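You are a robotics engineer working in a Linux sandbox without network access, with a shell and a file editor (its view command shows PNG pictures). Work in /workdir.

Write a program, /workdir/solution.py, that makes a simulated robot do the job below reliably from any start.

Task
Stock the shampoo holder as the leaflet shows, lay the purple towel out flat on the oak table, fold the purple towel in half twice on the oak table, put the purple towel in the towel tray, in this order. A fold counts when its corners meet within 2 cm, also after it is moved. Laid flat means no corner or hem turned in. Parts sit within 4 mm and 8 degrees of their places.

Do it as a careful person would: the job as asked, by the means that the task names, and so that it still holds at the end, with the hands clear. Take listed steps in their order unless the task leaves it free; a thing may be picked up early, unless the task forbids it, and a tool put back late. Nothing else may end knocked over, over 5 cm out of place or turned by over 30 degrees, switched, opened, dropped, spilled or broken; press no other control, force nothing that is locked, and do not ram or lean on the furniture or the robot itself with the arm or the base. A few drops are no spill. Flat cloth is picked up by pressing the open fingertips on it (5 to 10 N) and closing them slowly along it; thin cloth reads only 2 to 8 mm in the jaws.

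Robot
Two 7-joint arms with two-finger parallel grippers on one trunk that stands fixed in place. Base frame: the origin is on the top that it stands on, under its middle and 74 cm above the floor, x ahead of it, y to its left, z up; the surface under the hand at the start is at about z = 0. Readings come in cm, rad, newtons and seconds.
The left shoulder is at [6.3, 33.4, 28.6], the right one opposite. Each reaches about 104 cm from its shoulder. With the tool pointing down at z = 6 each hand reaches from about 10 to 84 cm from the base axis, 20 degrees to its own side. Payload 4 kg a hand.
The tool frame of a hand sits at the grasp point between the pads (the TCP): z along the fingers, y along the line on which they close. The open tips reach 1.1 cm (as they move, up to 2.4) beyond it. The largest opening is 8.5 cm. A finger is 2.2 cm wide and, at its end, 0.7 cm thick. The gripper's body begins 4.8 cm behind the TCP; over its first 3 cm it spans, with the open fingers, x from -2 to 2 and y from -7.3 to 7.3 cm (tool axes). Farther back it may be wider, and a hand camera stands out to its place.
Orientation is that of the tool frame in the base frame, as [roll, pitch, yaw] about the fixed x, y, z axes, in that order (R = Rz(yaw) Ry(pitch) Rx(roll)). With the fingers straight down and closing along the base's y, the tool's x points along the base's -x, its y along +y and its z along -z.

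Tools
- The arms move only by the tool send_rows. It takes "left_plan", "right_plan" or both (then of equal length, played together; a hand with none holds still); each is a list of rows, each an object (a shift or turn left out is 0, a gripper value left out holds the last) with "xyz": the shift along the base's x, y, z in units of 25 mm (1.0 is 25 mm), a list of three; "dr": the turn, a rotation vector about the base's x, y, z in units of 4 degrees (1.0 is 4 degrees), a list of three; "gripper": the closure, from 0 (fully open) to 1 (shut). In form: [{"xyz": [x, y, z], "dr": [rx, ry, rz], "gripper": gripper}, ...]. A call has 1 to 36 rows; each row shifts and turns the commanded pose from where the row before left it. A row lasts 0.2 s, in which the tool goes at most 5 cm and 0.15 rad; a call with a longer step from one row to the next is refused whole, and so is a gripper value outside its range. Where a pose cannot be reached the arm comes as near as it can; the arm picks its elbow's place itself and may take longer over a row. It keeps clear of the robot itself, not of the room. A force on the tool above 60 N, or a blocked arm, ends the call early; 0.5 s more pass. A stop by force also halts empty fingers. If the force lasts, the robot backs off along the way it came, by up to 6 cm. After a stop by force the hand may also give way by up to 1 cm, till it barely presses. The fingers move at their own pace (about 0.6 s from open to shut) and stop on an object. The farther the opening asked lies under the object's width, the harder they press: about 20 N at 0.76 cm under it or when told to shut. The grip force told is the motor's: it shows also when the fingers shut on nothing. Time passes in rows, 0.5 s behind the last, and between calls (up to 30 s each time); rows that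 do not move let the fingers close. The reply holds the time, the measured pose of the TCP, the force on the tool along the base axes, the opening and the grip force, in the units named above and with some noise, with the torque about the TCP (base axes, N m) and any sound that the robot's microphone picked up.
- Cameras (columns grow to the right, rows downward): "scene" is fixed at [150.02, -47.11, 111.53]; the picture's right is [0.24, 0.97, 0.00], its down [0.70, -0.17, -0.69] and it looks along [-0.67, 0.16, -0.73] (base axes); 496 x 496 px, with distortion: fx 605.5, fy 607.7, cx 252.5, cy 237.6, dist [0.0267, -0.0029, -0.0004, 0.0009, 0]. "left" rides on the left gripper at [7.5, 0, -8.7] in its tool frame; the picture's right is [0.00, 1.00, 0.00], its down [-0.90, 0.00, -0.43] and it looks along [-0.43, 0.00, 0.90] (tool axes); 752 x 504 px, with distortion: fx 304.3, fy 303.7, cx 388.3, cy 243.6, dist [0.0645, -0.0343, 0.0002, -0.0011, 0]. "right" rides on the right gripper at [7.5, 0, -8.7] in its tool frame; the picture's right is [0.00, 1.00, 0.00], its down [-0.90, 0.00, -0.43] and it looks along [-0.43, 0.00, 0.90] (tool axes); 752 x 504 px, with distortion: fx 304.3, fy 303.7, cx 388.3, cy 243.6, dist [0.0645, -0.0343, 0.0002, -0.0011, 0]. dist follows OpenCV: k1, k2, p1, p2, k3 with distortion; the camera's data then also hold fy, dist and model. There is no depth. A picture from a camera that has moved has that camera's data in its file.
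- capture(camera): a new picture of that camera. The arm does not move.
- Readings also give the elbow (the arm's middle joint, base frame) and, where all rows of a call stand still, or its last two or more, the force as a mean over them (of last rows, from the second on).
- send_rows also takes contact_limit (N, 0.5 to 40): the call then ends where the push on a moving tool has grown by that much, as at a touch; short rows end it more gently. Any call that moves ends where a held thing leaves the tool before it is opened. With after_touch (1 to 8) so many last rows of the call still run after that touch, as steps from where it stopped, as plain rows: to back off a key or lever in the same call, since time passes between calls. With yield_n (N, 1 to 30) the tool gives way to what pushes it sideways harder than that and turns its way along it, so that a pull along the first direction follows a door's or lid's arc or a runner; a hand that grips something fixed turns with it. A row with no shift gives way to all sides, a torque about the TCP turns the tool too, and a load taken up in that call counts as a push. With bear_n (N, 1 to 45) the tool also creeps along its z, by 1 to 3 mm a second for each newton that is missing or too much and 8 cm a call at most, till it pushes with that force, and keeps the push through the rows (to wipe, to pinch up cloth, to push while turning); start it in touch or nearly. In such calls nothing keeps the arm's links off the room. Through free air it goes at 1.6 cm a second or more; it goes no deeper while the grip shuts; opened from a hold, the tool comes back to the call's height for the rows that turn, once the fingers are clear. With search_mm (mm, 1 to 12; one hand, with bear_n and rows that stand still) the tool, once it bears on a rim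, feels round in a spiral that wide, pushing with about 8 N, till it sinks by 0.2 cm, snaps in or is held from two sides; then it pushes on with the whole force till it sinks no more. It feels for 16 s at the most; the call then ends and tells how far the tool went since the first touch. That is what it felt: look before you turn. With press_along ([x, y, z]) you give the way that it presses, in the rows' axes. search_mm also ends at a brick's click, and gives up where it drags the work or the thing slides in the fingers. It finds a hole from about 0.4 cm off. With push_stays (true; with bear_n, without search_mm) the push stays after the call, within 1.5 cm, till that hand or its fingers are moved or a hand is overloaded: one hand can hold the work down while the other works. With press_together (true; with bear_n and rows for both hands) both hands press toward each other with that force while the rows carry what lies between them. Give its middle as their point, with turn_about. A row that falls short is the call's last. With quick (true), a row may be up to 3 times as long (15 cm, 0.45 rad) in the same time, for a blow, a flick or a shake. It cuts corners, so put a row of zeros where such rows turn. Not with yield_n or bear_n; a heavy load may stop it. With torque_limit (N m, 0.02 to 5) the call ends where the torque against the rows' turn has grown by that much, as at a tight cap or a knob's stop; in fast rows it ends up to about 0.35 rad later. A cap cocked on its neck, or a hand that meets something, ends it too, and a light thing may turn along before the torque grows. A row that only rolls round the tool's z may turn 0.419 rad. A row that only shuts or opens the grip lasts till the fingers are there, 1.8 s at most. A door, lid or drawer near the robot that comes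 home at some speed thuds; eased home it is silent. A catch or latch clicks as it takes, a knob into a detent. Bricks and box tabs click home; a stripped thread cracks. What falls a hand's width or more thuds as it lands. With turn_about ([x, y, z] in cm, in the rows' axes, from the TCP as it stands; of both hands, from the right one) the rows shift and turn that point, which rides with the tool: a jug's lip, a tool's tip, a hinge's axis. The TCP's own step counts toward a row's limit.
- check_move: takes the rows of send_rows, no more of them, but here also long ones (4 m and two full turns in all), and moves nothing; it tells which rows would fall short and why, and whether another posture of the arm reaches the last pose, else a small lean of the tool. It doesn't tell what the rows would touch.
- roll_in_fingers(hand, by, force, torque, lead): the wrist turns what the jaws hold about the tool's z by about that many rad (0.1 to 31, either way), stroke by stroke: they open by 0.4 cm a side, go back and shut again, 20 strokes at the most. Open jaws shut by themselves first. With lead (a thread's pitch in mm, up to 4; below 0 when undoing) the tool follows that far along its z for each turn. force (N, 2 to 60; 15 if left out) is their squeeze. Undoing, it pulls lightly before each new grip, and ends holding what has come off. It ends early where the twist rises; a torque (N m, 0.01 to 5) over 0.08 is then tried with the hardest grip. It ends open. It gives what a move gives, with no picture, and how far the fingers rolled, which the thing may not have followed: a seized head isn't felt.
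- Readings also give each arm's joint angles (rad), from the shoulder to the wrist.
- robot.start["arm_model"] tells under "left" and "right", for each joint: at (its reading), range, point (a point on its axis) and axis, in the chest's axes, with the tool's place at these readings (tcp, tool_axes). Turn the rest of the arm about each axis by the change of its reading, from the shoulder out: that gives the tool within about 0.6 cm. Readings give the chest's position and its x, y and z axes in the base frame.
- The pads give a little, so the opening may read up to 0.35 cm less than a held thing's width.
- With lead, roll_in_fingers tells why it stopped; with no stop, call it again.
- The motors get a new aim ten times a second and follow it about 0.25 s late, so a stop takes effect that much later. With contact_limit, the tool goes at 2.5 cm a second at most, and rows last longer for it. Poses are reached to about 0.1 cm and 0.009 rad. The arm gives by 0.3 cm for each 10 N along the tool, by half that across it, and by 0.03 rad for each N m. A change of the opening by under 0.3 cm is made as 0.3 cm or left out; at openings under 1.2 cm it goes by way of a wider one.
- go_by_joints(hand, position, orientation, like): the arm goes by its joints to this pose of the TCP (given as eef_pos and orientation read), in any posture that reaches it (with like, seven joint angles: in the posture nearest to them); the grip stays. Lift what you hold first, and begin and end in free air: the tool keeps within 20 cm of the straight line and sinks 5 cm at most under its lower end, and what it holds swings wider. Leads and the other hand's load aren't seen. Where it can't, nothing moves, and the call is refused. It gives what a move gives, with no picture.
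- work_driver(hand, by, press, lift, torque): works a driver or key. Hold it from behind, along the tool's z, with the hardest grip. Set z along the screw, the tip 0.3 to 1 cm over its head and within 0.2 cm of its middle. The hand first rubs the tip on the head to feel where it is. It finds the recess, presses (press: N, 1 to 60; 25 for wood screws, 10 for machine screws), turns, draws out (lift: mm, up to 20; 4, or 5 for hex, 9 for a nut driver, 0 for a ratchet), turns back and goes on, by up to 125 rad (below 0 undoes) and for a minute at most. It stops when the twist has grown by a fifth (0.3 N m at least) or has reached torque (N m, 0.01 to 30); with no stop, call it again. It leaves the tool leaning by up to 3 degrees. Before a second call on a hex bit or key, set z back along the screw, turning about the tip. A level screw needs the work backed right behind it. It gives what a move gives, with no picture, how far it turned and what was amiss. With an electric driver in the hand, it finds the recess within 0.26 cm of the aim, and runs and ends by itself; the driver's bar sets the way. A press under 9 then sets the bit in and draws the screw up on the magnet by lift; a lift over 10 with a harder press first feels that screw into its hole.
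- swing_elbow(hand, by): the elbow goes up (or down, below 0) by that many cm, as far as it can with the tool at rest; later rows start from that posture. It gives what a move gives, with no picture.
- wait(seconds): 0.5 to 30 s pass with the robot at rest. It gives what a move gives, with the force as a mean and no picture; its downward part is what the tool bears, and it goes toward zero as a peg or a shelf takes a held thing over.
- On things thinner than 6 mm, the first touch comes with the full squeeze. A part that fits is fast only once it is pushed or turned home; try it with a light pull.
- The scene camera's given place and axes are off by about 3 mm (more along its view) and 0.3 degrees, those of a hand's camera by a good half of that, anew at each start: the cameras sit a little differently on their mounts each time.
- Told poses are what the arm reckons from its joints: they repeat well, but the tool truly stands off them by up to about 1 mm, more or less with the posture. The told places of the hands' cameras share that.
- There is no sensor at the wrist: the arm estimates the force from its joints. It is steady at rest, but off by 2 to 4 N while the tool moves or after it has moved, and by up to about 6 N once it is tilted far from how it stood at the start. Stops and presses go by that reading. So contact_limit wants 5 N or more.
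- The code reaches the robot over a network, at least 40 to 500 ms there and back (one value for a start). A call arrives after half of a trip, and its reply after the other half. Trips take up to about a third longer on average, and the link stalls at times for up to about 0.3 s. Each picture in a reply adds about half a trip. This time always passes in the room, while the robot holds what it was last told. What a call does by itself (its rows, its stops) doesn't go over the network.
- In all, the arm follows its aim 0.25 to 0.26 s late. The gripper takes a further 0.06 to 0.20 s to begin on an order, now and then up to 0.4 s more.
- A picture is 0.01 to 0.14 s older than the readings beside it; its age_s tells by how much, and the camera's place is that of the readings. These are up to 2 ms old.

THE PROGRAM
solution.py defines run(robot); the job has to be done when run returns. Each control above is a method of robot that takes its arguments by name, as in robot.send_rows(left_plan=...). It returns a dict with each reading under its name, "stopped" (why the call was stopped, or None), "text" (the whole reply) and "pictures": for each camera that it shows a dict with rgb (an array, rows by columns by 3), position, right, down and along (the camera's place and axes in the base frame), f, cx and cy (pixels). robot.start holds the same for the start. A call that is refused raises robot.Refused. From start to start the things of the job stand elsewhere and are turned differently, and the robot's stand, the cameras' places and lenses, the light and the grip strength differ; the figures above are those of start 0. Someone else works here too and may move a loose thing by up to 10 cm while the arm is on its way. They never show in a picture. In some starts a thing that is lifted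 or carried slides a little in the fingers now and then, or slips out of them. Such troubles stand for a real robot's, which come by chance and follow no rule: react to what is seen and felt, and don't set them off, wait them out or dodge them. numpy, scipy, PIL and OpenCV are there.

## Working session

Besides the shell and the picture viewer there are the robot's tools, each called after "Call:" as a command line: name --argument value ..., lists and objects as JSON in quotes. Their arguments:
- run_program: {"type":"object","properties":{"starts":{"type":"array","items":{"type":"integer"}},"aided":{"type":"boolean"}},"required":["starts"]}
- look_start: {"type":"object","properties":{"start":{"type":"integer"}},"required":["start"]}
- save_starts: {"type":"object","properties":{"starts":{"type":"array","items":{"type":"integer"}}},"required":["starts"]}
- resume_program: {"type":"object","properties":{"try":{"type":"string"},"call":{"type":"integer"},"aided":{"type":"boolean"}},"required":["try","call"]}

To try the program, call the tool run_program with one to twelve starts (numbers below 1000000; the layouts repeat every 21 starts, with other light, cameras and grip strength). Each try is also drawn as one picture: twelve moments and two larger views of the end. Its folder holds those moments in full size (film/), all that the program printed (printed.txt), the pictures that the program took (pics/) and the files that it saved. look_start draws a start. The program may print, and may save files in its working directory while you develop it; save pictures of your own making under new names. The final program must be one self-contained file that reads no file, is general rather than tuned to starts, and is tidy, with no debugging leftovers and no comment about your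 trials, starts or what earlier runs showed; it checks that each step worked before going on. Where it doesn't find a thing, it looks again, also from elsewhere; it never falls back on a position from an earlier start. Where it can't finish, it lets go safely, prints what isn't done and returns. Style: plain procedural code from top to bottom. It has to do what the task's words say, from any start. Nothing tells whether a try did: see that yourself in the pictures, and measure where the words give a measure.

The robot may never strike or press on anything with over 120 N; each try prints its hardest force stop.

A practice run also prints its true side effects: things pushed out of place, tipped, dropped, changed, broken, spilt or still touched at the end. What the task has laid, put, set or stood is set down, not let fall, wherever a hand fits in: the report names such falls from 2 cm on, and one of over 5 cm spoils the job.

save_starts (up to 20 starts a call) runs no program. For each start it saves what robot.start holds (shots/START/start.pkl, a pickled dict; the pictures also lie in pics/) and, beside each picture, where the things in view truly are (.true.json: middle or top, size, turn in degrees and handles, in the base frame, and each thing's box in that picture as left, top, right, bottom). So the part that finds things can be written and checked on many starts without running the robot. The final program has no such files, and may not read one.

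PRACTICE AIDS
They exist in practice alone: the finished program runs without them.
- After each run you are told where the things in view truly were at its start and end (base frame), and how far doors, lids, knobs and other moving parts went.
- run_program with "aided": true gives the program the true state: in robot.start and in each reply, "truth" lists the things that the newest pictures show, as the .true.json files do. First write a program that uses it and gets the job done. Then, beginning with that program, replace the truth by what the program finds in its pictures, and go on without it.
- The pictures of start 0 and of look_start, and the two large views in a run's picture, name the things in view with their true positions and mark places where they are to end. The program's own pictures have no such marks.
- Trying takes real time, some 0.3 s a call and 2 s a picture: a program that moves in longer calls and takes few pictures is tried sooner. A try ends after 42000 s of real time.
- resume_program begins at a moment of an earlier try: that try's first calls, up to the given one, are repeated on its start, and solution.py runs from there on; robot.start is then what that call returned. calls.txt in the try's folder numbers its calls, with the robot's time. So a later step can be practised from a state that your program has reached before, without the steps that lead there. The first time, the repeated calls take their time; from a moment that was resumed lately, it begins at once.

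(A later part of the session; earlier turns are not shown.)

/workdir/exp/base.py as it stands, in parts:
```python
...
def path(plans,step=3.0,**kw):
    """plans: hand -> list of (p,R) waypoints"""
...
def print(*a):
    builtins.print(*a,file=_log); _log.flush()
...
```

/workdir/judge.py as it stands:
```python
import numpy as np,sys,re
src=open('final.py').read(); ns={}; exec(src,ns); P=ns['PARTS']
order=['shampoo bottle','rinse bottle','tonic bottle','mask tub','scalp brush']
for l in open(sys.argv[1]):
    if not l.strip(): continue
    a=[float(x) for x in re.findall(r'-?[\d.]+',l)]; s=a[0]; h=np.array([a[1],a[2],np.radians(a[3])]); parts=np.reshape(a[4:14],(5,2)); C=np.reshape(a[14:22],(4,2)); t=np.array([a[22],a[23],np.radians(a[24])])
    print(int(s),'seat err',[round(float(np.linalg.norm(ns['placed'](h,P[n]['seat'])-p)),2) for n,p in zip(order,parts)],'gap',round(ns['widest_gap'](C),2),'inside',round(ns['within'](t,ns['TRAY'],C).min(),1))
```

Call:
run_program --starts '[264,265,266,267,268,269,270,271,272,273,274,275]'

```text
start 264: the program ran to its end; ended at 1629 s after 635 calls; force stops 0; side effects: none; picture: runs/069_start264/film.png
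truly, at the start (base frame, cm): shampoo holder middle [49.7, -35.6, 1.5], turned -96.0 degrees; small shampoo bottle middle [50.4, -16.1, 5.8], turned -6.0 degrees; small rinse bottle middle [67.3, -37.8, 5.8], turned -93.0 degrees; scalp tonic bottle middle [86.1, -24.5, 5.8], turned 149.0 degrees; small mask tub middle [67.5, -27.4, 2.1], turned 160.0 degrees; scalp brush middle [62.9, -52.2, 2.4], turned -82.0 degrees; purple towel middle [61.7, -3.5, 2.1], its own corners [[64.2, -1.7, 0.3], [71.9, -8.1, 1.2], [70.1, -8.3, 4.8], [45.5, -8.7, 0.7]], 29% lying open; oak table top [49.7, -1.0, 0.0], turned 90.0 degrees; towel tray top [68.0, 35.5, 0.5], turned 90.0 degrees; shampoo holder leaflet middle [28.3, -25.3, 13.3], turned 96.0 degrees; towel tray middle [68.0, 35.5, 1.1], turned 90.0 degrees
truly, at the end (base frame, cm): shampoo holder middle [49.7, -35.6, 1.5], turned -96.0 degrees; small shampoo bottle middle [53.9, -30.1, 6.6], turned -22.0 degrees; small rinse bottle middle [53.3, -36.1, 6.6], turned -48.0 degrees; scalp tonic bottle middle [52.7, -41.9, 6.6], turned -167.0 degrees; small mask tub middle [47.2, -31.5, 2.9], turned 70.0 degrees; scalp brush middle [46.4, -39.4, 3.2], turned 68.0 degrees; purple towel middle [67.8, 35.7, 1.6], its own corners [[77.2, 29.2, 2.6], [77.8, 28.6, 1.8], [78.1, 28.9, 1.3], [77.8, 29.0, 0.7]], 26% lying open; oak table top [49.7, -1.0, 0.0], turned 90.0 degrees; towel tray top [68.0, 35.5, 0.5], turned 90.0 degrees; shampoo holder leaflet middle [28.3, -25.3, 13.3], turned 96.0 degrees

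start 265: the program ran to its end; ended at 4144 s after 2387 calls; force stops 0; side effects: none; picture: runs/069_start265/film.png
truly, at the start (base frame, cm): shampoo holder middle [51.8, -18.1, 1.5], turned -31.0 degrees; small shampoo bottle middle [74.7, -21.3, 5.8], turned 55.0 degrees; small rinse bottle middle [65.0, -33.8, 5.8], turned 133.0 degrees; scalp tonic bottle middle [58.0, -1.1, 5.8], turned -32.0 degrees; small mask tub middle [67.5, -46.5, 2.1], turned -95.0 degrees; scalp brush middle [70.4, -10.6, 2.4], turned 153.0 degrees; purple towel middle [61.2, 14.9, 2.1], its own corners [[64.0, 16.3, 0.3], [70.8, 10.0, 1.8], [69.2, 9.5, 4.8], [44.6, 10.6, 0.7]], 30% lying open; oak table top [49.8, 9.0, 0.0], turned 90.0 degrees; towel tray top [68.0, 45.5, 0.5], turned 90.0 degrees; shampoo holder leaflet middle [26.7, -9.9, 13.3], turned 97.0 degrees; towel tray middle [68.0, 45.5, 1.1], turned 90.0 degrees
truly, at the end (base frame, cm): 
Stopped, since a part would not go into its seat. Not done: stocking the shampoo holder; laying out the purple towel, folding it twice and putting it in the tray; checking that the holder is still stocked

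start 266: the program ran to its end; ended at 1364 s after 628 calls; force stops 0; side effects: none; picture: runs/069_start266/film.png
truly, at the start (base frame, cm): shampoo holder middle [49.3, -36.4, 1.5], turned -130.0 degrees; small shampoo bottle middle [46.3, -20.5, 5.8], turned -17.0 degrees; small rinse bottle middle [56.7, -19.2, 5.8], turned 105.0 degrees; scalp tonic bottle middle [69.3, -34.8, 5.8], turned 162.0 degrees; small mask tub middle [63.7, -25.8, 2.1], turned -153.0 degrees; scalp brush middle [76.0, -29.7, 2.4], turned 150.0 degrees; purple towel middle [30.8, -12.0, 2.2], its own corners [[32.0, -9.1, 0.3], [40.9, -9.1, 2.9], [40.0, -10.5, 4.4], [20.3, -26.2, 0.8]], 30% lying open; oak table top [28.8, -22.1, 0.0], turned 135.0 degrees; towel tray top [15.9, 16.6, 0.5], turned 135.0 degrees; shampoo holder leaflet middle [34.2, -57.1, 13.3], turned 124.0 degrees
truly, at the end (base frame, cm): shampoo holder middle [49.3, -36.4, 1.5], turned -130.0 degrees; small shampoo bottle middle [55.9, -34.0, 6.6], turned -46.0 degrees; small rinse bottle middle [52.1, -38.8, 6.6], turned 106.0 degrees; scalp tonic bottle middle [48.2, -43.4, 6.6], turned 178.0 degrees; small mask tub middle [49.5, -31.5, 2.9], turned 53.0 degrees; scalp brush middle [44.7, -37.7, 3.2], turned -58.0 degrees; purple towel middle [14.3, 17.9, 1.6], its own corners [[18.5, 29.6, 1.7], [18.3, 28.8, 2.4], [18.0, 29.0, 0.7], [18.9, 28.7, 1.2]], 26% lying open; oak table top [28.8, -22.1, 0.0], turned 135.0 degrees; towel tray top [15.9, 16.6, 0.5], turned 135.0 degrees; shampoo holder leaflet middle [34.2, -57.1, 13.3], turned 124.0 degrees

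start 267: the program ran to its end; ended at 1817 s after 734 calls; force stops 0; side effects: none; picture: runs/069_start267/film.png
truly, at the start (base frame, cm): shampoo holder middle [58.6, -35.8, 1.5], turned 5.0 degrees; small shampoo bottle middle [86.5, -22.2, 5.8], turned 2.0 degrees; small rinse bottle middle [71.3, -47.3, 5.8], turned -13.0 degrees; scalp tonic bottle middle [76.7, -30.5, 5.8], turned -22.0 degrees; small mask tub middle [75.8, -40.0, 2.1], turned 119.0 degrees; scalp brush middle [57.3, -15.6, 2.4], turned 60.0 degrees; purple towel middle [69.7, 7.9, 2.2], its own corners [[72.3, 7.9, 0.3], [76.9, -0.3, 2.6], [75.2, 0.3, 5.2], [52.4, 9.2, 0.8]], 31% lying open; oak table top [54.8, 4.0, 0.0], turned 90.0 degrees; towel tray top [73.0, 40.5, 0.5], turned 90.0 degrees; shampoo holder leaflet middle [33.2, -15.1, 13.3], turned 91.0 degrees
truly, at the end (base frame, cm): shampoo holder middle [58.3, -36.3, 1.5], turned 5.0 degrees; small shampoo bottle middle [52.1, -33.2, 6.6], turned -133.0 degrees; small rinse bottle middle [58.0, -32.8, 6.6], turned 155.0 degrees; scalp tonic bottle middle [64.0, -32.3, 6.6], turned 128.0 degrees; small mask tub middle [54.7, -39.6, 2.9], turned -136.0 degrees; scalp brush middle [62.5, -38.9, 3.2], turned 90.0 degrees; purple towel middle [72.3, 41.0, 1.6], its own corners [[82.6, 35.0, 0.7], [83.6, 35.3, 1.1], [83.1, 35.5, 1.8], [82.7, 35.5, 2.4]], 27% lying open; oak table top [54.8, 4.0, 0.0], turned 90.0 degrees; towel tray top [72.9, 40.5, 0.5], turned 90.0 degrees

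start 268: the program ran to its end; ended at 1219 s after 529 calls; force stops 0; side effects: none; picture: runs/069_start268/film.png
truly, at the start (base frame, cm): shampoo holder middle [46.1, -33.5, 1.5], turned -36.0 degrees; small shampoo bottle middle [79.8, -48.6, 5.8], turned 54.0 degrees; small rinse bottle middle [63.6, -35.4, 5.8], turned 128.0 degrees; scalp tonic bottle middle [59.7, -20.9, 5.8], turned 178.0 degrees; small mask tub middle [73.2, -22.8, 2.1], turned -41.0 degrees; scalp brush middle [79.0, -38.9, 2.4], turned -123.0 degrees; purple towel middle [37.6, -15.7, 2.2], its own corners [[38.6, -12.7, 0.3], [48.3, -13.3, 1.7], [47.3, -15.5, 4.7], [25.8, -28.4, 0.8]], 28% lying open; oak table top [28.8, -22.1, 0.0], turned 135.0 degrees; towel tray top [15.9, 16.6, 0.5], turned 135.0 degrees; shampoo holder leaflet middle [34.2, -59.4, 13.3], turned 129.0 degrees; towel tray middle [15.9, 16.6, 1.1], turned 135.0 degrees
truly, at the end (base frame, cm): shampoo holder middle [46.1, -33.5, 1.5], turned -36.0 degrees; small shampoo bottle middle [43.4, -27.1, 6.6], turned -1.0 degrees; small rinse bottle middle [48.3, -30.5, 6.6], turned -126.0 degrees; scalp tonic bottle middle [53.0, -34.0, 6.6], turned -90.0 degrees; small mask tub middle [41.2, -33.4, 2.9], turned -131.0 degrees; scalp brush middle [47.6, -38.0, 3.2], turned 170.0 degrees; purple towel middle [14.8, 17.6, 1.6], its own corners [[26.1, 22.1, 2.2], [25.4, 21.4, 2.7], [26.7, 21.5, 0.7], [26.5, 21.9, 1.7]], 26% lying open; oak table top [28.8, -22.1, 0.0], turned 135.0 degrees; towel tray top [15.9, 16.6, 0.5], turned 135.0 degrees; shampoo holder leaflet middle [34.2, -59.4, 13.3], turned 129.0 degrees

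start 269: the program ran to its end; ended at 2413 s after 873 calls; force stops 0; side effects: none; picture: runs/069_start269/film.png
truly, at the start (base frame, cm): shampoo holder middle [59.2, -43.9, 1.5], turned 17.0 degrees; small shampoo bottle middle [84.6, -35.4, 5.8], turned -161.0 degrees; small rinse bottle middle [70.8, -20.9, 5.8], turned -116.0 degrees; scalp tonic bottle middle [81.2, -25.8, 5.8], turned -43.0 degrees; small mask tub middle [53.8, -19.9, 2.1], turned -89.0 degrees; scalp brush middle [75.8, -49.0, 2.4], turned -22.0 degrees; purple towel middle [39.3, -10.7, 2.1], its own corners [[40.5, -8.2, 0.3], [50.1, -10.2, 2.3], [48.8, -10.6, 5.2], [28.0, -23.7, 0.8]], 30% lying open; oak table top [28.8, -22.1, 0.0], turned 135.0 degrees; shampoo holder leaflet middle [34.3, -57.8, 13.3], turned 130.0 degrees
truly, at the end (base frame, cm): shampoo holder middle [59.2, -43.9, 1.5], turned 17.0 degrees; small shampoo bottle middle [52.5, -42.2, 6.6], turned -115.0 degrees; small rinse bottle middle [58.3, -40.4, 6.6], turned 34.0 degrees; scalp tonic bottle middle [63.9, -38.7, 6.6], turned 166.0 degrees; small mask tub middle [56.4, -47.8, 2.9], turned -44.0 degrees; scalp brush middle [63.8, -45.6, 3.2], turned 38.0 degrees; purple towel middle [16.1, 17.1, 1.7], its own corners [[27.6, 19.8, 2.1], [27.2, 20.8, 2.6], [28.0, 20.4, 0.7], [27.8, 20.5, 1.4]], 26% lying open; oak table top [28.8, -22.1, 0.0], turned 135.0 degrees; towel tray top [15.9, 16.6, 0.5], turned 135.0 degrees; shampoo holder leaflet middle [34.3, -57.8, 13.3], turned 130.0 degrees

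start 270: the program ran to its end; ended at 1297 s after 546 calls; force stops 0; side effects: none; picture: runs/069_start270/film.png
truly, at the start (base frame, cm): shampoo holder middle [58.5, -46.9, 1.5], turned -14.0 degrees; small shampoo bottle middle [52.6, -29.7, 5.8], turned -66.0 degrees; small rinse bottle middle [71.4, -17.2, 5.8], turned -135.0 degrees; scalp tonic bottle middle [48.1, -20.5, 5.8], turned -157.0 degrees; small mask tub middle [57.5, -8.9, 2.1], turned -178.0 degrees; scalp brush middle [76.1, -32.7, 2.4], turned 74.0 degrees; purple towel middle [36.4, -10.1, 2.0], its own corners [[38.9, -8.8, 0.3], [48.5, -11.6, 3.7], [44.6, -15.1, 3.6], [19.3, -13.9, 0.7]], 30% lying open; oak table top [28.8, -22.1, 0.0], turned 135.0 degrees; towel tray top [15.9, 16.6, 0.5], turned 135.0 degrees; shampoo holder leaflet middle [34.3, -54.0, 13.3], turned 136.0 degrees; towel tray middle [15.9, 16.6, 1.1], turned 135.0 degrees
truly, at the end (base frame, cm): shampoo holder middle [58.5, -46.9, 1.5], turned -14.0 degrees; small shampoo bottle middle [53.6, -41.9, 6.6], turned -82.0 degrees; small rinse bottle middle [59.3, -43.4, 6.6], turned -15.0 degrees; scalp tonic bottle middle [65.1, -44.9, 6.6], turned -53.0 degrees; small mask tub middle [53.8, -48.7, 2.9], turned -151.0 degrees; scalp brush middle [61.6, -50.7, 3.2], turned -30.0 degrees; purple towel middle [15.5, 17.5, 1.6], its own corners [[27.0, 21.8, 2.0], [26.7, 21.2, 2.5], [27.0, 21.4, 0.7], [27.0, 22.0, 1.4]], 26% lying open; oak table top [28.8, -22.1, 0.0], turned 135.0 degrees; towel tray top [15.9, 16.6, 0.5], turned 135.0 degrees; shampoo holder leaflet middle [34.3, -54.0, 13.3], turned 136.0 degrees

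start 271: the program ran to its end; ended at 1754 s after 620 calls; force stops 0; side effects: none; picture: runs/069_start271/film.png
truly, at the start (base frame, cm): shampoo holder middle [60.0, -21.4, 1.5], turned 177.0 degrees; small shampoo bottle middle [76.0, -16.2, 5.8], turned -100.0 degrees; small rinse bottle middle [74.4, -27.2, 5.8], turned 44.0 degrees; scalp tonic bottle middle [67.9, 0.2, 5.8], turned 43.0 degrees; small mask tub middle [69.7, -39.3, 2.1], turned 120.0 degrees; scalp brush middle [85.6, -22.8, 2.4], turned -139.0 degrees; purple towel middle [63.3, 19.8, 2.1], its own corners [[66.5, 21.6, 0.3], [73.1, 15.6, 2.9], [71.1, 14.3, 4.4], [46.1, 16.3, 0.8]], 29% lying open; oak table top [54.8, 14.0, 0.0], turned 90.0 degrees; towel tray top [73.0, 50.5, 0.5], turned 90.0 degrees; shampoo holder leaflet middle [37.0, -15.0, 13.3], turned 87.0 degrees
truly, at the end (base frame, cm): shampoo holder middle [60.0, -21.4, 1.5], turned 177.0 degrees; small shampoo bottle middle [65.8, -25.3, 6.6], turned -52.0 degrees; small rinse bottle middle [59.8, -24.9, 6.6], turned 59.0 degrees; scalp tonic bottle middle [53.8, -24.5, 6.6], turned 13.0 degrees; small mask tub middle [64.1, -18.4, 2.9], turned 15.0 degrees; scalp brush middle [56.4, -18.1, 3.2], turned 101.0 degrees; purple towel middle [73.1, 50.4, 1.6], its own corners [[83.1, 44.0, 2.6], [83.7, 44.2, 1.8], [83.8, 44.2, 1.3], [82.9, 44.0, 0.7]], 25% lying open; oak table top [54.8, 14.0, 0.0], turned 90.0 degrees; towel tray top [73.0, 50.5, 0.5], turned 90.0 degrees

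start 272: the program ran to its end; ended at 1452 s after 577 calls; force stops 0; side effects: none; picture: runs/069_start272/film.png
truly, at the start (base frame, cm): shampoo holder middle [58.6, -42.7, 1.5], turned 135.0 degrees; small shampoo bottle middle [80.1, -30.1, 5.8], turned -129.0 degrees; small rinse bottle middle [43.5, -26.6, 5.8], turned -66.0 degrees; scalp tonic bottle middle [73.2, -46.7, 5.8], turned -53.0 degrees; small mask tub middle [70.5, -33.2, 2.1], turned 116.0 degrees; scalp brush middle [57.6, -14.3, 2.4], turned 43.0 degrees; purple towel middle [38.8, -11.8, 2.0], its own corners [[40.5, -9.1, 0.3], [49.1, -11.0, 2.8], [48.2, -11.7, 4.3], [25.8, -23.4, 0.8]], 30% lying open; oak table top [28.8, -22.1, 0.0], turned 135.0 degrees; shampoo holder leaflet middle [37.4, -58.8, 13.3], turned 118.0 degrees; towel tray middle [15.9, 16.6, 1.1], turned 135.0 degrees
truly, at the end (base frame, cm): shampoo holder middle [58.6, -42.7, 1.5], turned 135.0 degrees; small shampoo bottle middle [60.2, -49.6, 6.6], turned 81.0 degrees; small rinse bottle middle [55.9, -45.3, 6.6], turned 20.0 degrees; scalp tonic bottle middle [51.8, -41.1, 6.6], turned -72.0 degrees; small mask tub middle [63.3, -43.6, 2.9], turned -65.0 degrees; scalp brush middle [57.8, -38.1, 3.2], turned -166.0 degrees; purple towel middle [15.9, 17.3, 1.6], its own corners [[27.5, 20.6, 0.7], [27.8, 21.7, 1.3], [27.7, 21.9, 1.8], [27.1, 20.9, 2.5]], 26% lying open; oak table top [28.8, -22.1, 0.0], turned 135.0 degrees; towel tray top [15.9, 16.6, 0.5], turned 135.0 degrees; shampoo holder leaflet middle [37.4, -58.8, 13.3], turned 118.0 degrees

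start 273: the program ran to its end; ended at 994 s after 469 calls; force stops 0; side effects: none; picture: runs/069_start273/film.png
truly, at the start (base frame, cm): shampoo holder middle [52.1, -43.3, 1.5], turned 18.0 degrees; small shampoo bottle middle [47.0, -20.2, 5.8], turned -91.0 degrees; small rinse bottle middle [83.6, -37.1, 5.8], turned -33.0 degrees; scalp tonic bottle middle [71.3, -24.8, 5.8], turned -2.0 degrees; small mask tub middle [71.7, -48.1, 2.1], turned 42.0 degrees; scalp brush middle [57.2, -13.7, 2.4], turned 52.0 degrees; purple towel middle [29.9, -10.4, 2.1], its own corners [[32.3, -7.9, 0.3], [40.0, -11.4, 2.7], [38.8, -13.5, 4.5], [15.0, -20.2, 0.8]], 31% lying open; oak table top [28.8, -22.1, 0.0], turned 135.0 degrees; towel tray top [15.9, 16.6, 0.5], turned 135.0 degrees; shampoo holder leaflet middle [34.9, -60.6, 13.3], turned 129.0 degrees; towel tray middle [15.9, 16.6, 1.1], turned 135.0 degrees
truly, at the end (base frame, cm): shampoo holder middle [52.1, -43.3, 1.5], turned 18.0 degrees; small shampoo bottle middle [45.3, -41.7, 6.6], turned -123.0 degrees; small rinse bottle middle [50.9, -39.9, 6.6], turned 148.0 degrees; scalp tonic bottle middle [56.7, -38.1, 6.6], turned -105.0 degrees; small mask tub middle [49.1, -47.2, 2.9], turned 117.0 degrees; scalp brush middle [56.5, -44.8, 3.2], turned 82.0 degrees; purple towel middle [15.3, 17.7, 1.6], its own corners [[26.9, 22.1, 0.8], [26.8, 22.5, 1.3], [26.4, 22.7, 2.0], [26.1, 22.3, 2.6]], 26% lying open; oak table top [28.8, -22.1, 0.0], turned 135.0 degrees; towel tray top [15.9, 16.6, 0.5], turned 135.0 degrees; shampoo holder leaflet middle [34.9, -60.6, 13.3], turned 129.0 degrees

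start 274: the program ran to its end; ended at 760 s after 300 calls; force stops 0; side effects: none; picture: runs/069_start274/film.png
truly, at the start (base frame, cm): shampoo holder middle [50.1, -29.2, 1.5], turned -70.0 degrees; small shampoo bottle middle [71.2, -28.0, 5.8], turned 10.0 degrees; small rinse bottle middle [64.3, -33.6, 5.8], turned 174.0 degrees; scalp tonic bottle middle [47.0, -13.5, 5.8], turned 113.0 degrees; small mask tub middle [64.9, -45.0, 2.1], turned -85.0 degrees; scalp brush middle [76.7, -3.6, 2.4], turned -68.0 degrees; purple towel middle [64.3, 11.5, 2.1], its own corners [[67.2, 12.3, 0.3], [72.4, 5.2, 2.8], [70.3, 4.5, 4.1], [46.3, 11.0, 0.7]], 31% lying open; oak table top [49.8, 9.0, 0.0], turned 90.0 degrees; towel tray top [68.0, 45.5, 0.5], turned 90.0 degrees; shampoo holder leaflet middle [27.8, -25.0, 13.3], turned 94.0 degrees
truly, at the end (base frame, cm): shampoo holder middle [50.1, -29.2, 1.5], turned -70.0 degrees; small shampoo bottle middle [51.5, -22.4, 6.6], turned -20.0 degrees; small rinse bottle middle [53.4, -28.1, 6.6], turned -111.0 degrees; scalp tonic bottle middle [55.4, -33.7, 6.6], turned 158.0 degrees; small mask tub middle [46.1, -26.6, 2.9], turned -70.0 degrees; scalp brush middle [48.7, -34.1, 3.2], turned -8.0 degrees; purple towel middle [68.3, 46.8, 1.7], its own corners [[78.7, 41.2, 1.9], [78.2, 40.3, 2.1], [78.8, 40.7, 0.7], [78.8, 40.7, 1.3]], 26% lying open; oak table top [49.8, 9.0, 0.0], turned 90.0 degrees; towel tray top [68.0, 45.5, 0.5], turned 90.0 degrees; shampoo holder leaflet middle [27.8, -25.0, 13.3], turned 94.0 degrees

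start 275: the program ran to its end; ended at 898 s after 438 calls; force stops 0; side effects: none; picture: runs/069_start275/film.png
truly, at the start (base frame, cm): shampoo holder middle [57.8, -24.8, 1.5], turned -141.0 degrees; small shampoo bottle middle [62.6, -3.7, 5.8], turned 175.0 degrees; small rinse bottle middle [73.7, -34.7, 5.8], turned -20.0 degrees; scalp tonic bottle middle [49.6, 1.6, 5.8], turned -165.0 degrees; small mask tub middle [75.1, -11.6, 2.1], turned 146.0 degrees; scalp brush middle [75.5, -25.8, 2.4], turned 100.0 degrees; purple towel middle [59.7, 17.1, 2.2], its own corners [[63.6, 16.7, 0.3], [65.7, 8.3, 2.5], [63.6, 8.0, 3.9], [42.9, 22.4, 0.7]], 29% lying open; oak table top [49.8, 19.0, 0.0], turned 90.0 degrees; towel tray top [68.0, 55.5, 0.5], turned 90.0 degrees; shampoo holder leaflet middle [33.6, -8.6, 13.3], turned 92.0 degrees
truly, at the end (base frame, cm): shampoo holder middle [57.8, -24.8, 1.5], turned -141.0 degrees; small shampoo bottle middle [64.7, -23.9, 6.6], turned 160.0 degrees; small rinse bottle middle [60.2, -27.6, 6.6], turned -20.0 degrees; scalp tonic bottle middle [55.5, -31.3, 6.6], turned -119.0 degrees; small mask tub middle [59.0, -20.1, 2.9], turned 70.0 degrees; scalp brush middle [53.0, -25.2, 3.2], turned 41.0 degrees; purple towel middle [68.4, 57.8, 1.7], its own corners [[57.1, 53.6, 1.5], [57.2, 52.2, 0.9], [58.6, 52.8, 2.7], [57.4, 53.0, 1.9]], 25% lying open; oak table top [49.8, 19.0, 0.0], turned 90.0 degrees; towel tray top [68.0, 55.5, 0.5], turned 90.0 degrees
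```

```bash
cd /workdir && cp -r src /tmp/src_069 && cp solution.py /tmp/solution_069.py && cat > /tmp/e069.txt <<'E'
264 49.7 -35.6 -96 53.9 -30.1 53.3 -36.1 52.7 -41.9 47.2 -31.5 46.4 -39.4 77.2 29.2 77.8 28.6 78.1 28.9 77.8 29.0 68 35.5 90
266 49.3 -36.4 -130 55.9 -34.0 52.1 -38.8 48.2 -43.4 49.5 -31.5 44.7 -37.7 18.5 29.6 18.3 28.8 18.0 29.0 18.9 28.7 15.9 16.6 135
267 58.3 -36.3 5 52.1 -33.2 58.0 -32.8 64.0 -32.3 54.7 -39.6 62.5 -38.9 82.6 35.0 83.6 35.3 83.1 35.5 82.7 35.5 72.9 40.5 90
268 46.1 -33.5 -36 43.4 -27.1 48.3 -30.5 53.0 -34.0 41.2 -33.4 47.6 -38.0 26.1 22.1 25.4 21.4 26.7 21.5 26.5 21.9 15.9 16.6 135
269 59.2 -43.9 17 52.5 -42.2 58.3 -40.4 63.9 -38.7 56.4 -47.8 63.8 -45.6 27.6 19.8 27.2 20.8 28.0 20.4 27.8 20.5 15.9 16.6 135
270 58.5 -46.9 -14 53.6 -41.9 59.3 -43.4 65.1 -44.9 53.8 -48.7 61.6 -50.7 27.0 21.8 26.7 21.2 27.0 21.4 27.0 22.0 15.9 16.6 135
271 60.0 -21.4 177 65.8 -25.3 59.8 -24.9 53.8 -24.5 64.1 -18.4 56.4 -18.1 83.1 44.0 83.7 44.2 83.8 44.2 82.9 44.0 73 50.5 90
272 58.6 -42.7 135 60.2 -49.6 55.9 -45.3 51.8 -41.1 63.3 -43.6 57.8 -38.1 27.5 20.6 27.8 21.7 27.7 21.9 27.1 20.9 15.9 16.6 135
273 52.1 -43.3 18 45.3 -41.7 50.9 -39.9 56.7 -38.1 49.1 -47.2 56.5 -44.8 26.9 22.1 26.8 22.5 26.4 22.7 26.1 22.3 15.9 16.6 135
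274 50.1 -29.2 -70 51.5 -22.4 53.4 -28.1 55.4 -33.7 46.1 -26.6 48.7 -34.1 78.7 41.2 78.2 40.3 78.8 40.7 78.8 40.7 68 45.5 90
275 57.8 -24.8 -141 64.7 -23.9 60.2 -27.6 55.5 -31.3 59.0 -20.1 53.0 -25.2 57.1 53.6 57.2 52.2 58.6 52.8 57.4 53.0 68 55.5 90
E
python3 judge.py /tmp/e069.txt; ls runs/069_start265 runs/069_start265/pics | head -80; ls runs/069_start265/pics | wc -l; head -150 runs/069_start265/calls.txt | awk '{printf "%s:%s:%s  ", $1,$2,$4}'
```

```text
264 seat err [0.02, 0.13, 0.07, 0.09, 0.22] gap 0.95 inside 3.1
266 seat err [0.17, 0.11, 0.17, 0.12, 0.2] gap 0.98 inside 2.6
267 seat err [0.05, 0.07, 0.14, 0.1, 0.1] gap 1.04 inside 3.8
268 seat err [0.03, 0.14, 0.08, 0.15, 0.13] gap 1.3 inside 3.3
269 seat err [0.01, 0.17, 0.1, 0.09, 0.09] gap 1.08 inside 3.3
270 seat err [0.1, 0.07, 0.04, 0.22, 0.06] gap 0.85 inside 2.8
271 seat err [0.08, 0.08, 0.19, 0.33, 0.26] gap 0.92 inside 3.5
272 seat err [0.19, 0.18, 0.1, 0.2, 0.21] gap 1.32 inside 2.4
273 seat err [0.07, 0.09, 0.08, 0.19, 0.2] gap 0.82 inside 2.6
274 seat err [0.06, 0.14, 0.18, 0.09, 0.25] gap 1.03 inside 3.7
275 seat err [0.06, 0.15, 0.05, 0.02, 0.19] gap 1.7 inside 3.6
runs/069_start265:
calls.txt
film
film.png
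pics
printed.txt
solution.py

runs/069_start265/pics:
000_left.json
000_left.png
000_right.json
000_right.png
000_scene.json
000_scene.png
008_right.json
008_right.png
010_right.json
010_right.png
013_right.json
013_right.png
015_right.json
015_right.png
018_right.json
018_right.png
021_left.json
021_left.png
024_left.json
024_left.png
026_left.json
026_left.png
029_left.json
029_left.png
031_left.json
031_left.png
034_scene.json
034_scene.png
037_right.json
037_right.png
039_right.json
039_right.png
042_right.json
042_right.png
046_right.json
046_right.png
050_right.json
050_right.png
052_right.json
052_right.png
054_right.json
054_right.png
057_right.json
057_right.png
061_right.json
061_right.png
073_right.json
073_right.png
076_right.json
076_right.png
078_right.json
078_right.png
081_right.json
081_right.png
083_right.json
083_right.png
086_right.json
086_right.png
088_right.json
088_right.png
092_right.json
092_right.png
099_right.json
099_right.png
1000_left.json
1000_left.png
1002_left.json
1002_left.png
1004_left.json
1004_left.png
1006_left.json
1534
1:1.6:send_rows  2:10.1:go_by_joints  3:11.8:send_rows  4:20.3:go_by_joints  5:21.2:send_rows  6:21.4:capture  7:24.1:send_rows  8:24.4:capture  9:26.9:send_rows  10:27.1:capture  11:29.1:send_rows  12:29.3:capture  13:32.8:send_rows  14:33.0:capture  15:35.7:send_rows  16:36.6:send_rows  17:36.8:capture  18:39.5:send_rows  19:39.8:capture  20:42.5:send_rows  21:42.8:capture  22:44.7:send_rows  23:44.9:capture  24:48.4:send_rows  25:48.6:capture  26:51.3:send_rows  27:51.5:capture  28:60.6:send_rows  29:60.9:capture  30:64.4:send_rows  31:64.6:capture  32:67.5:send_rows  33:67.7:capture  34:71.0:send_rows  35:72.8:swing_elbow  36:73.1:capture  37:76.4:send_rows  38:78.6:swing_elbow  39:78.9:capture  40:80.4:send_rows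  41:80.6:capture  42:83.3:send_rows  43:83.5:capture  44:86.4:send_rows  45:86.7:capture  46:90.6:send_rows  47:91.9:send_rows  48:92.2:capture  49:93.9:send_rows  50:97.7:send_rows  51:99.6:swing_elbow  52:101.9:send_rows  53:103.3:send_rows  54:104.8:send_rows  55:108.5:send_rows  56:112.5:send_rows  57:112.7:capture  58:114.4:send_rows  59:115.8:swing_elbow  60:116.0:capture  61:117.9:send_rows  62:118.1:capture  63:120.0:send_rows  64:120.2:capture  65:122.1:send_rows  66:122.3:capture  67:129.9:send_rows  68:130.1:capture  69:133.0:send_rows  70:133.2:capture  71:137.1:send_rows  72:139.0:send_rows  73:139.2:capture  74:141.5:send_rows  75:145.2:send_rows  76:148.2:swing_elbow  77:150.6:send_rows  78:151.9:swing_elbow  79:152.1:capture  80:153.4:send_rows  81:157.8:send_rows  82:159.2:send_rows  83:160.7:send_rows  84:163.6:send_rows  85:163.8:capture  86:165.5:send_rows  87:165.7:capture  88:168.2:send_rows  89:168.4:capture  90:170.2:send_rows  91:170.4:capture  92:172.9:send_rows  93:173.2:capture  94:183.0:send_rows  95:183.3:capture  96:185.9:send_rows  97:186.2:capture  98:190.3:send_rows  99:191.4:send_rows  100:192.6:send_rows  101:193.8:swing_elbow  102:197.8:send_rows  103:200.5:swing_elbow  104:204.4:send_rows  105:206.7:swing_elbow  106:206.9:capture  107:208.6:send_rows  108:210.5:swing_elbow  109:210.7:capture  110:212.4:send_rows  111:214.1:swing_elbow  112:214.3:capture  113:216.3:send_rows  114:217.9:swing_elbow  115:218.1:capture  116:220.1:send_rows  117:221.9:swing_elbow  118:222.1:capture  119:231.3:send_rows  120:233.1:swing_elbow  121:233.3:capture  122:235.9:send_rows  123:236.2:capture  124:239.3:send_rows  125:239.5:capture  126:243.4:send_rows  127:244.6:send_rows  128:245.0:capture  129:247.3:send_rows  130:251.1:send_rows  131:251.3:capture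  132:252.8:send_rows  133:256.7:send_rows  134:257.9:send_rows  135:259.4:send_rows  136:261.0:send_rows  137:261.2:capture  138:263.4:send_rows  139:263.7:capture  140:265.8:send_rows  141:266.1:capture  142:270.2:send_rows  143:271.5:send_rows  144:271.8:capture  145:273.3:send_rows  146:277.1:send_rows  147:279.5:swing_elbow  148:281.0:send_rows  149:281.2:capture  150:282.4:send_rows  
```

View /workdir/runs/069_start265/film.png

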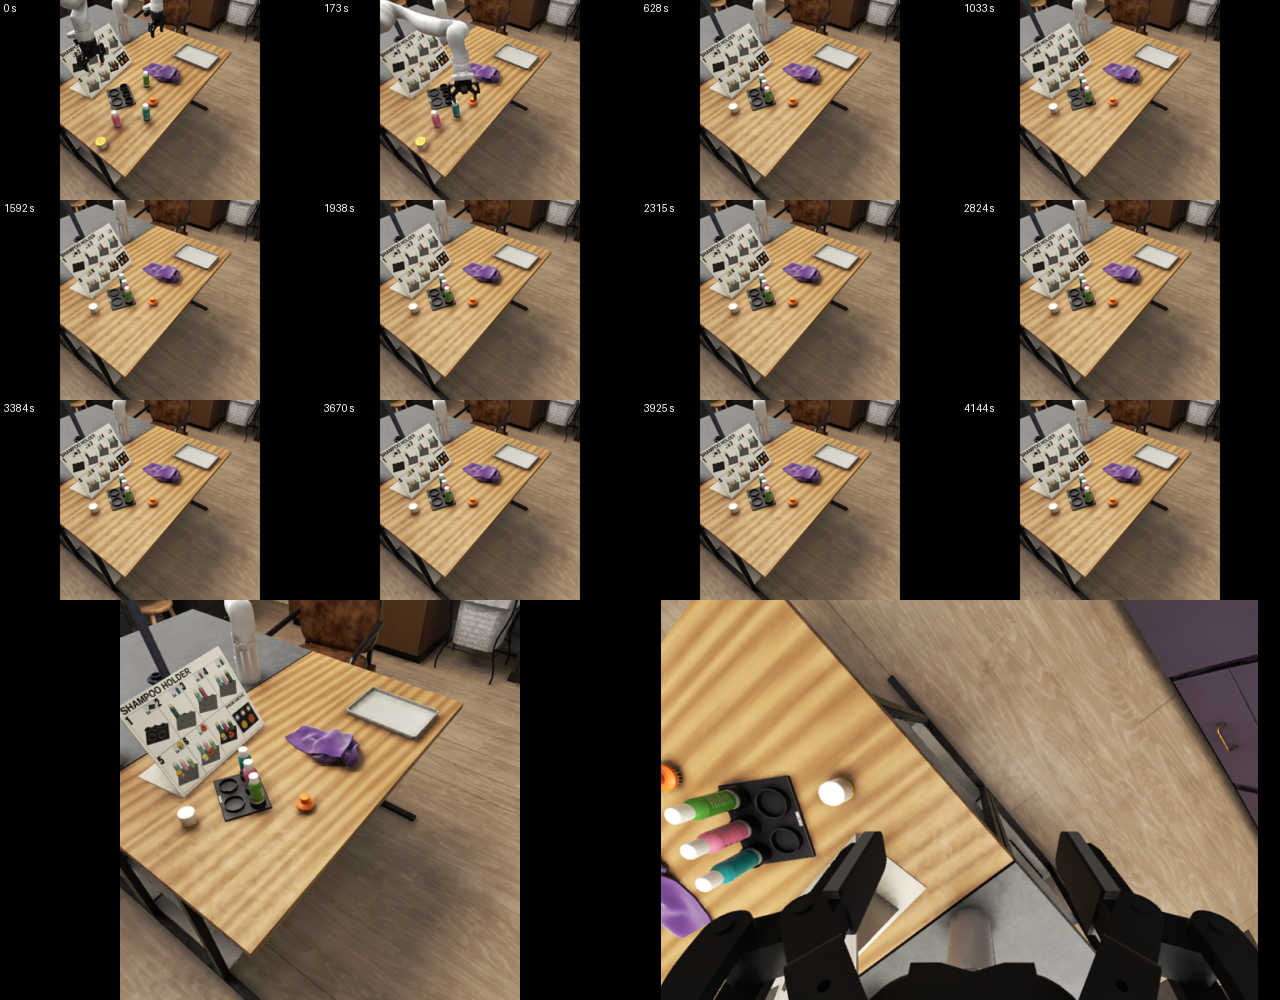

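```bash
cd /workdir && sed -n 150,330p runs/069_start265/calls.txt | awk '{printf "%s:%s:%s  ", $1,$2,substr($4,1,4)}'; echo; ls runs/069_start265/pics/*.png | sed 's/.*\///' | sort -n | sed -n 45,110p | tr '\n' ' '; cat runs/069_start265/pics/099_right.json; ls runs/069_start265/film
```

```text
150:282.4:send  151:286.4:send  152:287.7:send  153:289.3:send  154:291.3:swin  155:292.6:send  156:292.8:capt  157:295.5:send  158:295.7:capt  159:300.4:send  160:301.5:send  161:302.6:send  162:303.6:swin  163:307.3:send  164:310.2:swin  165:311.4:send  166:313.0:swin  167:317.5:send  168:320.1:swin  169:321.0:send  170:321.2:capt  171:322.9:send  172:324.8:swin  173:325.1:capt  174:327.5:send  175:329.2:swin  176:329.4:capt  177:331.2:send  178:331.5:capt  179:334.0:send  180:335.6:swin  181:335.8:capt  182:344.8:send  183:346.5:swin  184:346.7:capt  185:347.9:swin  186:350.5:send  187:352.2:swin  188:352.4:capt  189:353.9:swin  190:357.5:send  191:359.4:send  192:359.6:capt  193:363.5:send  194:364.8:send  195:365.0:capt  196:366.5:send  197:370.6:send  198:372.5:swin  199:375.3:send  200:376.4:swin  201:377.3:send  202:378.4:swin  203:379.9:send  204:382.0:swin  205:385.5:send  206:386.9:send  207:388.4:send  208:389.4:swin  209:392.9:send  210:395.3:swin  211:396.4:send  212:397.9:swin  213:402.2:send  214:405.0:swin  215:405.3:capt  216:407.0:send  217:408.2:swin  218:408.4:capt  219:410.2:send  220:411.9:swin  221:412.1:capt  222:413.8:send  223:415.4:swin  224:415.6:capt  225:416.9:swin  226:419.1:send  227:420.8:swin  228:421.0:capt  229:428.2:swin  230:430.0:send  231:431.3:swin  232:431.5:capt  233:432.8:swin  234:435.1:send  235:436.5:swin  236:436.7:capt  237:438.3:swin  238:442.6:send  239:444.3:swin  240:445.4:send  241:445.5:capt  242:449.5:send  243:450.8:send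  244:451.0:capt  245:452.5:send  246:454.4:swin  247:457.3:send  248:458.9:swin  249:459.1:capt  250:460.3:send  251:464.4:send  252:465.7:send  253:467.4:send  254:469.6:swin  255:472.3:send  256:473.8:swin  257:473.9:capt  258:477.5:send  259:477.7:capt  260:482.4:send  261:482.8:capt  262:486.0:send  263:487.8:send  264:488.0:capt  265:489.5:send  266:491.8:send  267:493.1:send  268:494.5:send  269:496.3:swin  270:500.2:send  271:502.0:swin  272:505.3:send  273:507.7:swin  274:507.9:capt  275:509.6:send  276:511.3:swin  277:511.6:capt  278:514.1:send  279:515.8:swin  280:516.0:capt  281:517.7:send  282:517.9:capt  283:519.8:send  284:521.6:swin  285:521.8:capt  286:528.7:send  287:530.4:swin  288:530.6:capt  289:532.5:send  290:532.8:capt  291:536.8:send  292:537.0:capt  293:540.1:send  294:542.0:send  295:542.2:capt  296:543.7:send  297:547.0:send  298:548.3:send  299:549.6:send  300:551.4:swin  301:554.8:send  302:558.3:send  303:560.6:swin  304:560.8:capt  305:563.1:send  306:564.7:swin  307:564.9:capt  308:566.1:swin  309:568.6:send  310:570.7:swin  311:570.9:capt  312:572.6:send  313:572.9:capt  314:574.6:send  315:576.3:swin  316:576.5:capt  317:583.9:send  318:585.9:swin  319:586.1:capt  320:588.7:send  321:590.7:swin  322:590.9:capt  323:594.2:send  324:596.0:swin  325:596.3:capt  326:598.2:send  327:600.6:swin  328:600.8:capt  329:604.2:send  330:606.5:swin  
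149_right.png 151_right.png 153_right.png 157_right.png 160_right.png 167_right.png 169_right.png 171_right.png 175_right.png 180_right.png 188_right.png 190_right.png 204_right.png 207_right.png 210_right.png 212_right.png 216_right.png 219_right.png 223_right.png 228_right.png 231_right.png 253_right.png 256_right.png 259_right.png 262_right.png 267_right.png 271_right.png 275_right.png 281_right.png 284_right.png 289_right.png 298_right.png 300_right.png 302_right.png 305_right.png 316_right.png 319_right.png 322_right.png 324_right.png 328_right.png 331_right.png 333_right.png 335_right.png 338_right.png 348_right.png 351_right.png 355_right.png 357_right.png 360_right.png 364_right.png 367_right.png 370_right.png 373_right.png 376_right.png 379_left.png 381_left.png 384_left.png 387_left.png 389_left.png 391_scene.png 395_right.png 398_right.png 401_right.png 405_right.png 411_right.png 414_right.png {"position": [63.25, -17.05, 19.74], "right": [-0.7087, -0.7055, 0.0033], "down": [-0.3494, 0.3469, -0.8704], "along": [0.6129, -0.6179, -0.4924], "f": 304.3, "cx": 388.3, "cy": 243.6, "fy": 303.7, "dist": [0.0645, -0.0343, 0.0002, -0.0011, 0], "model": "radial", "age_s": 0.098}00_0s.png
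01_173s.png
02_628s.png
03_1033s.png
04_1592s.png
05_1938s.png
06_2315s.png
07_2824s.png
08_3384s.png
09_3670s.png
10_3925s.png
11_4144s.png
```

```bash
cd /workdir && python3 - <<'E'
import glob,cv2,numpy as np,os
fs=sorted(glob.glob('runs/069_start265/pics/*.png'),key=lambda f:int(os.path.basename(f).split('_')[0]))[3:]
caps=[l.split()[:2] for l in open('runs/069_start265/calls.txt') if 'capture' in l]
print(len(fs),len(caps))
sel=[(c,f) for c,f in zip(caps,fs) if 258<=int(c[0])<=330]
ims=[]
for c,f in sel[:20]:
    im=cv2.resize(cv2.imread(f),(376,252),interpolation=cv2.INTER_AREA); cv2.putText(im,c[0]+' '+os.path.basename(f),(4,16),0,0.5,(0,0,255),2); ims.append(im)
while len(ims)%4: ims.append(ims[0]*0)
cv2.imwrite('v/m.png',np.vstack([np.hstack(ims[i:i+4]) for i in range(0,len(ims),4)]))
E
```

```text
764 764
```

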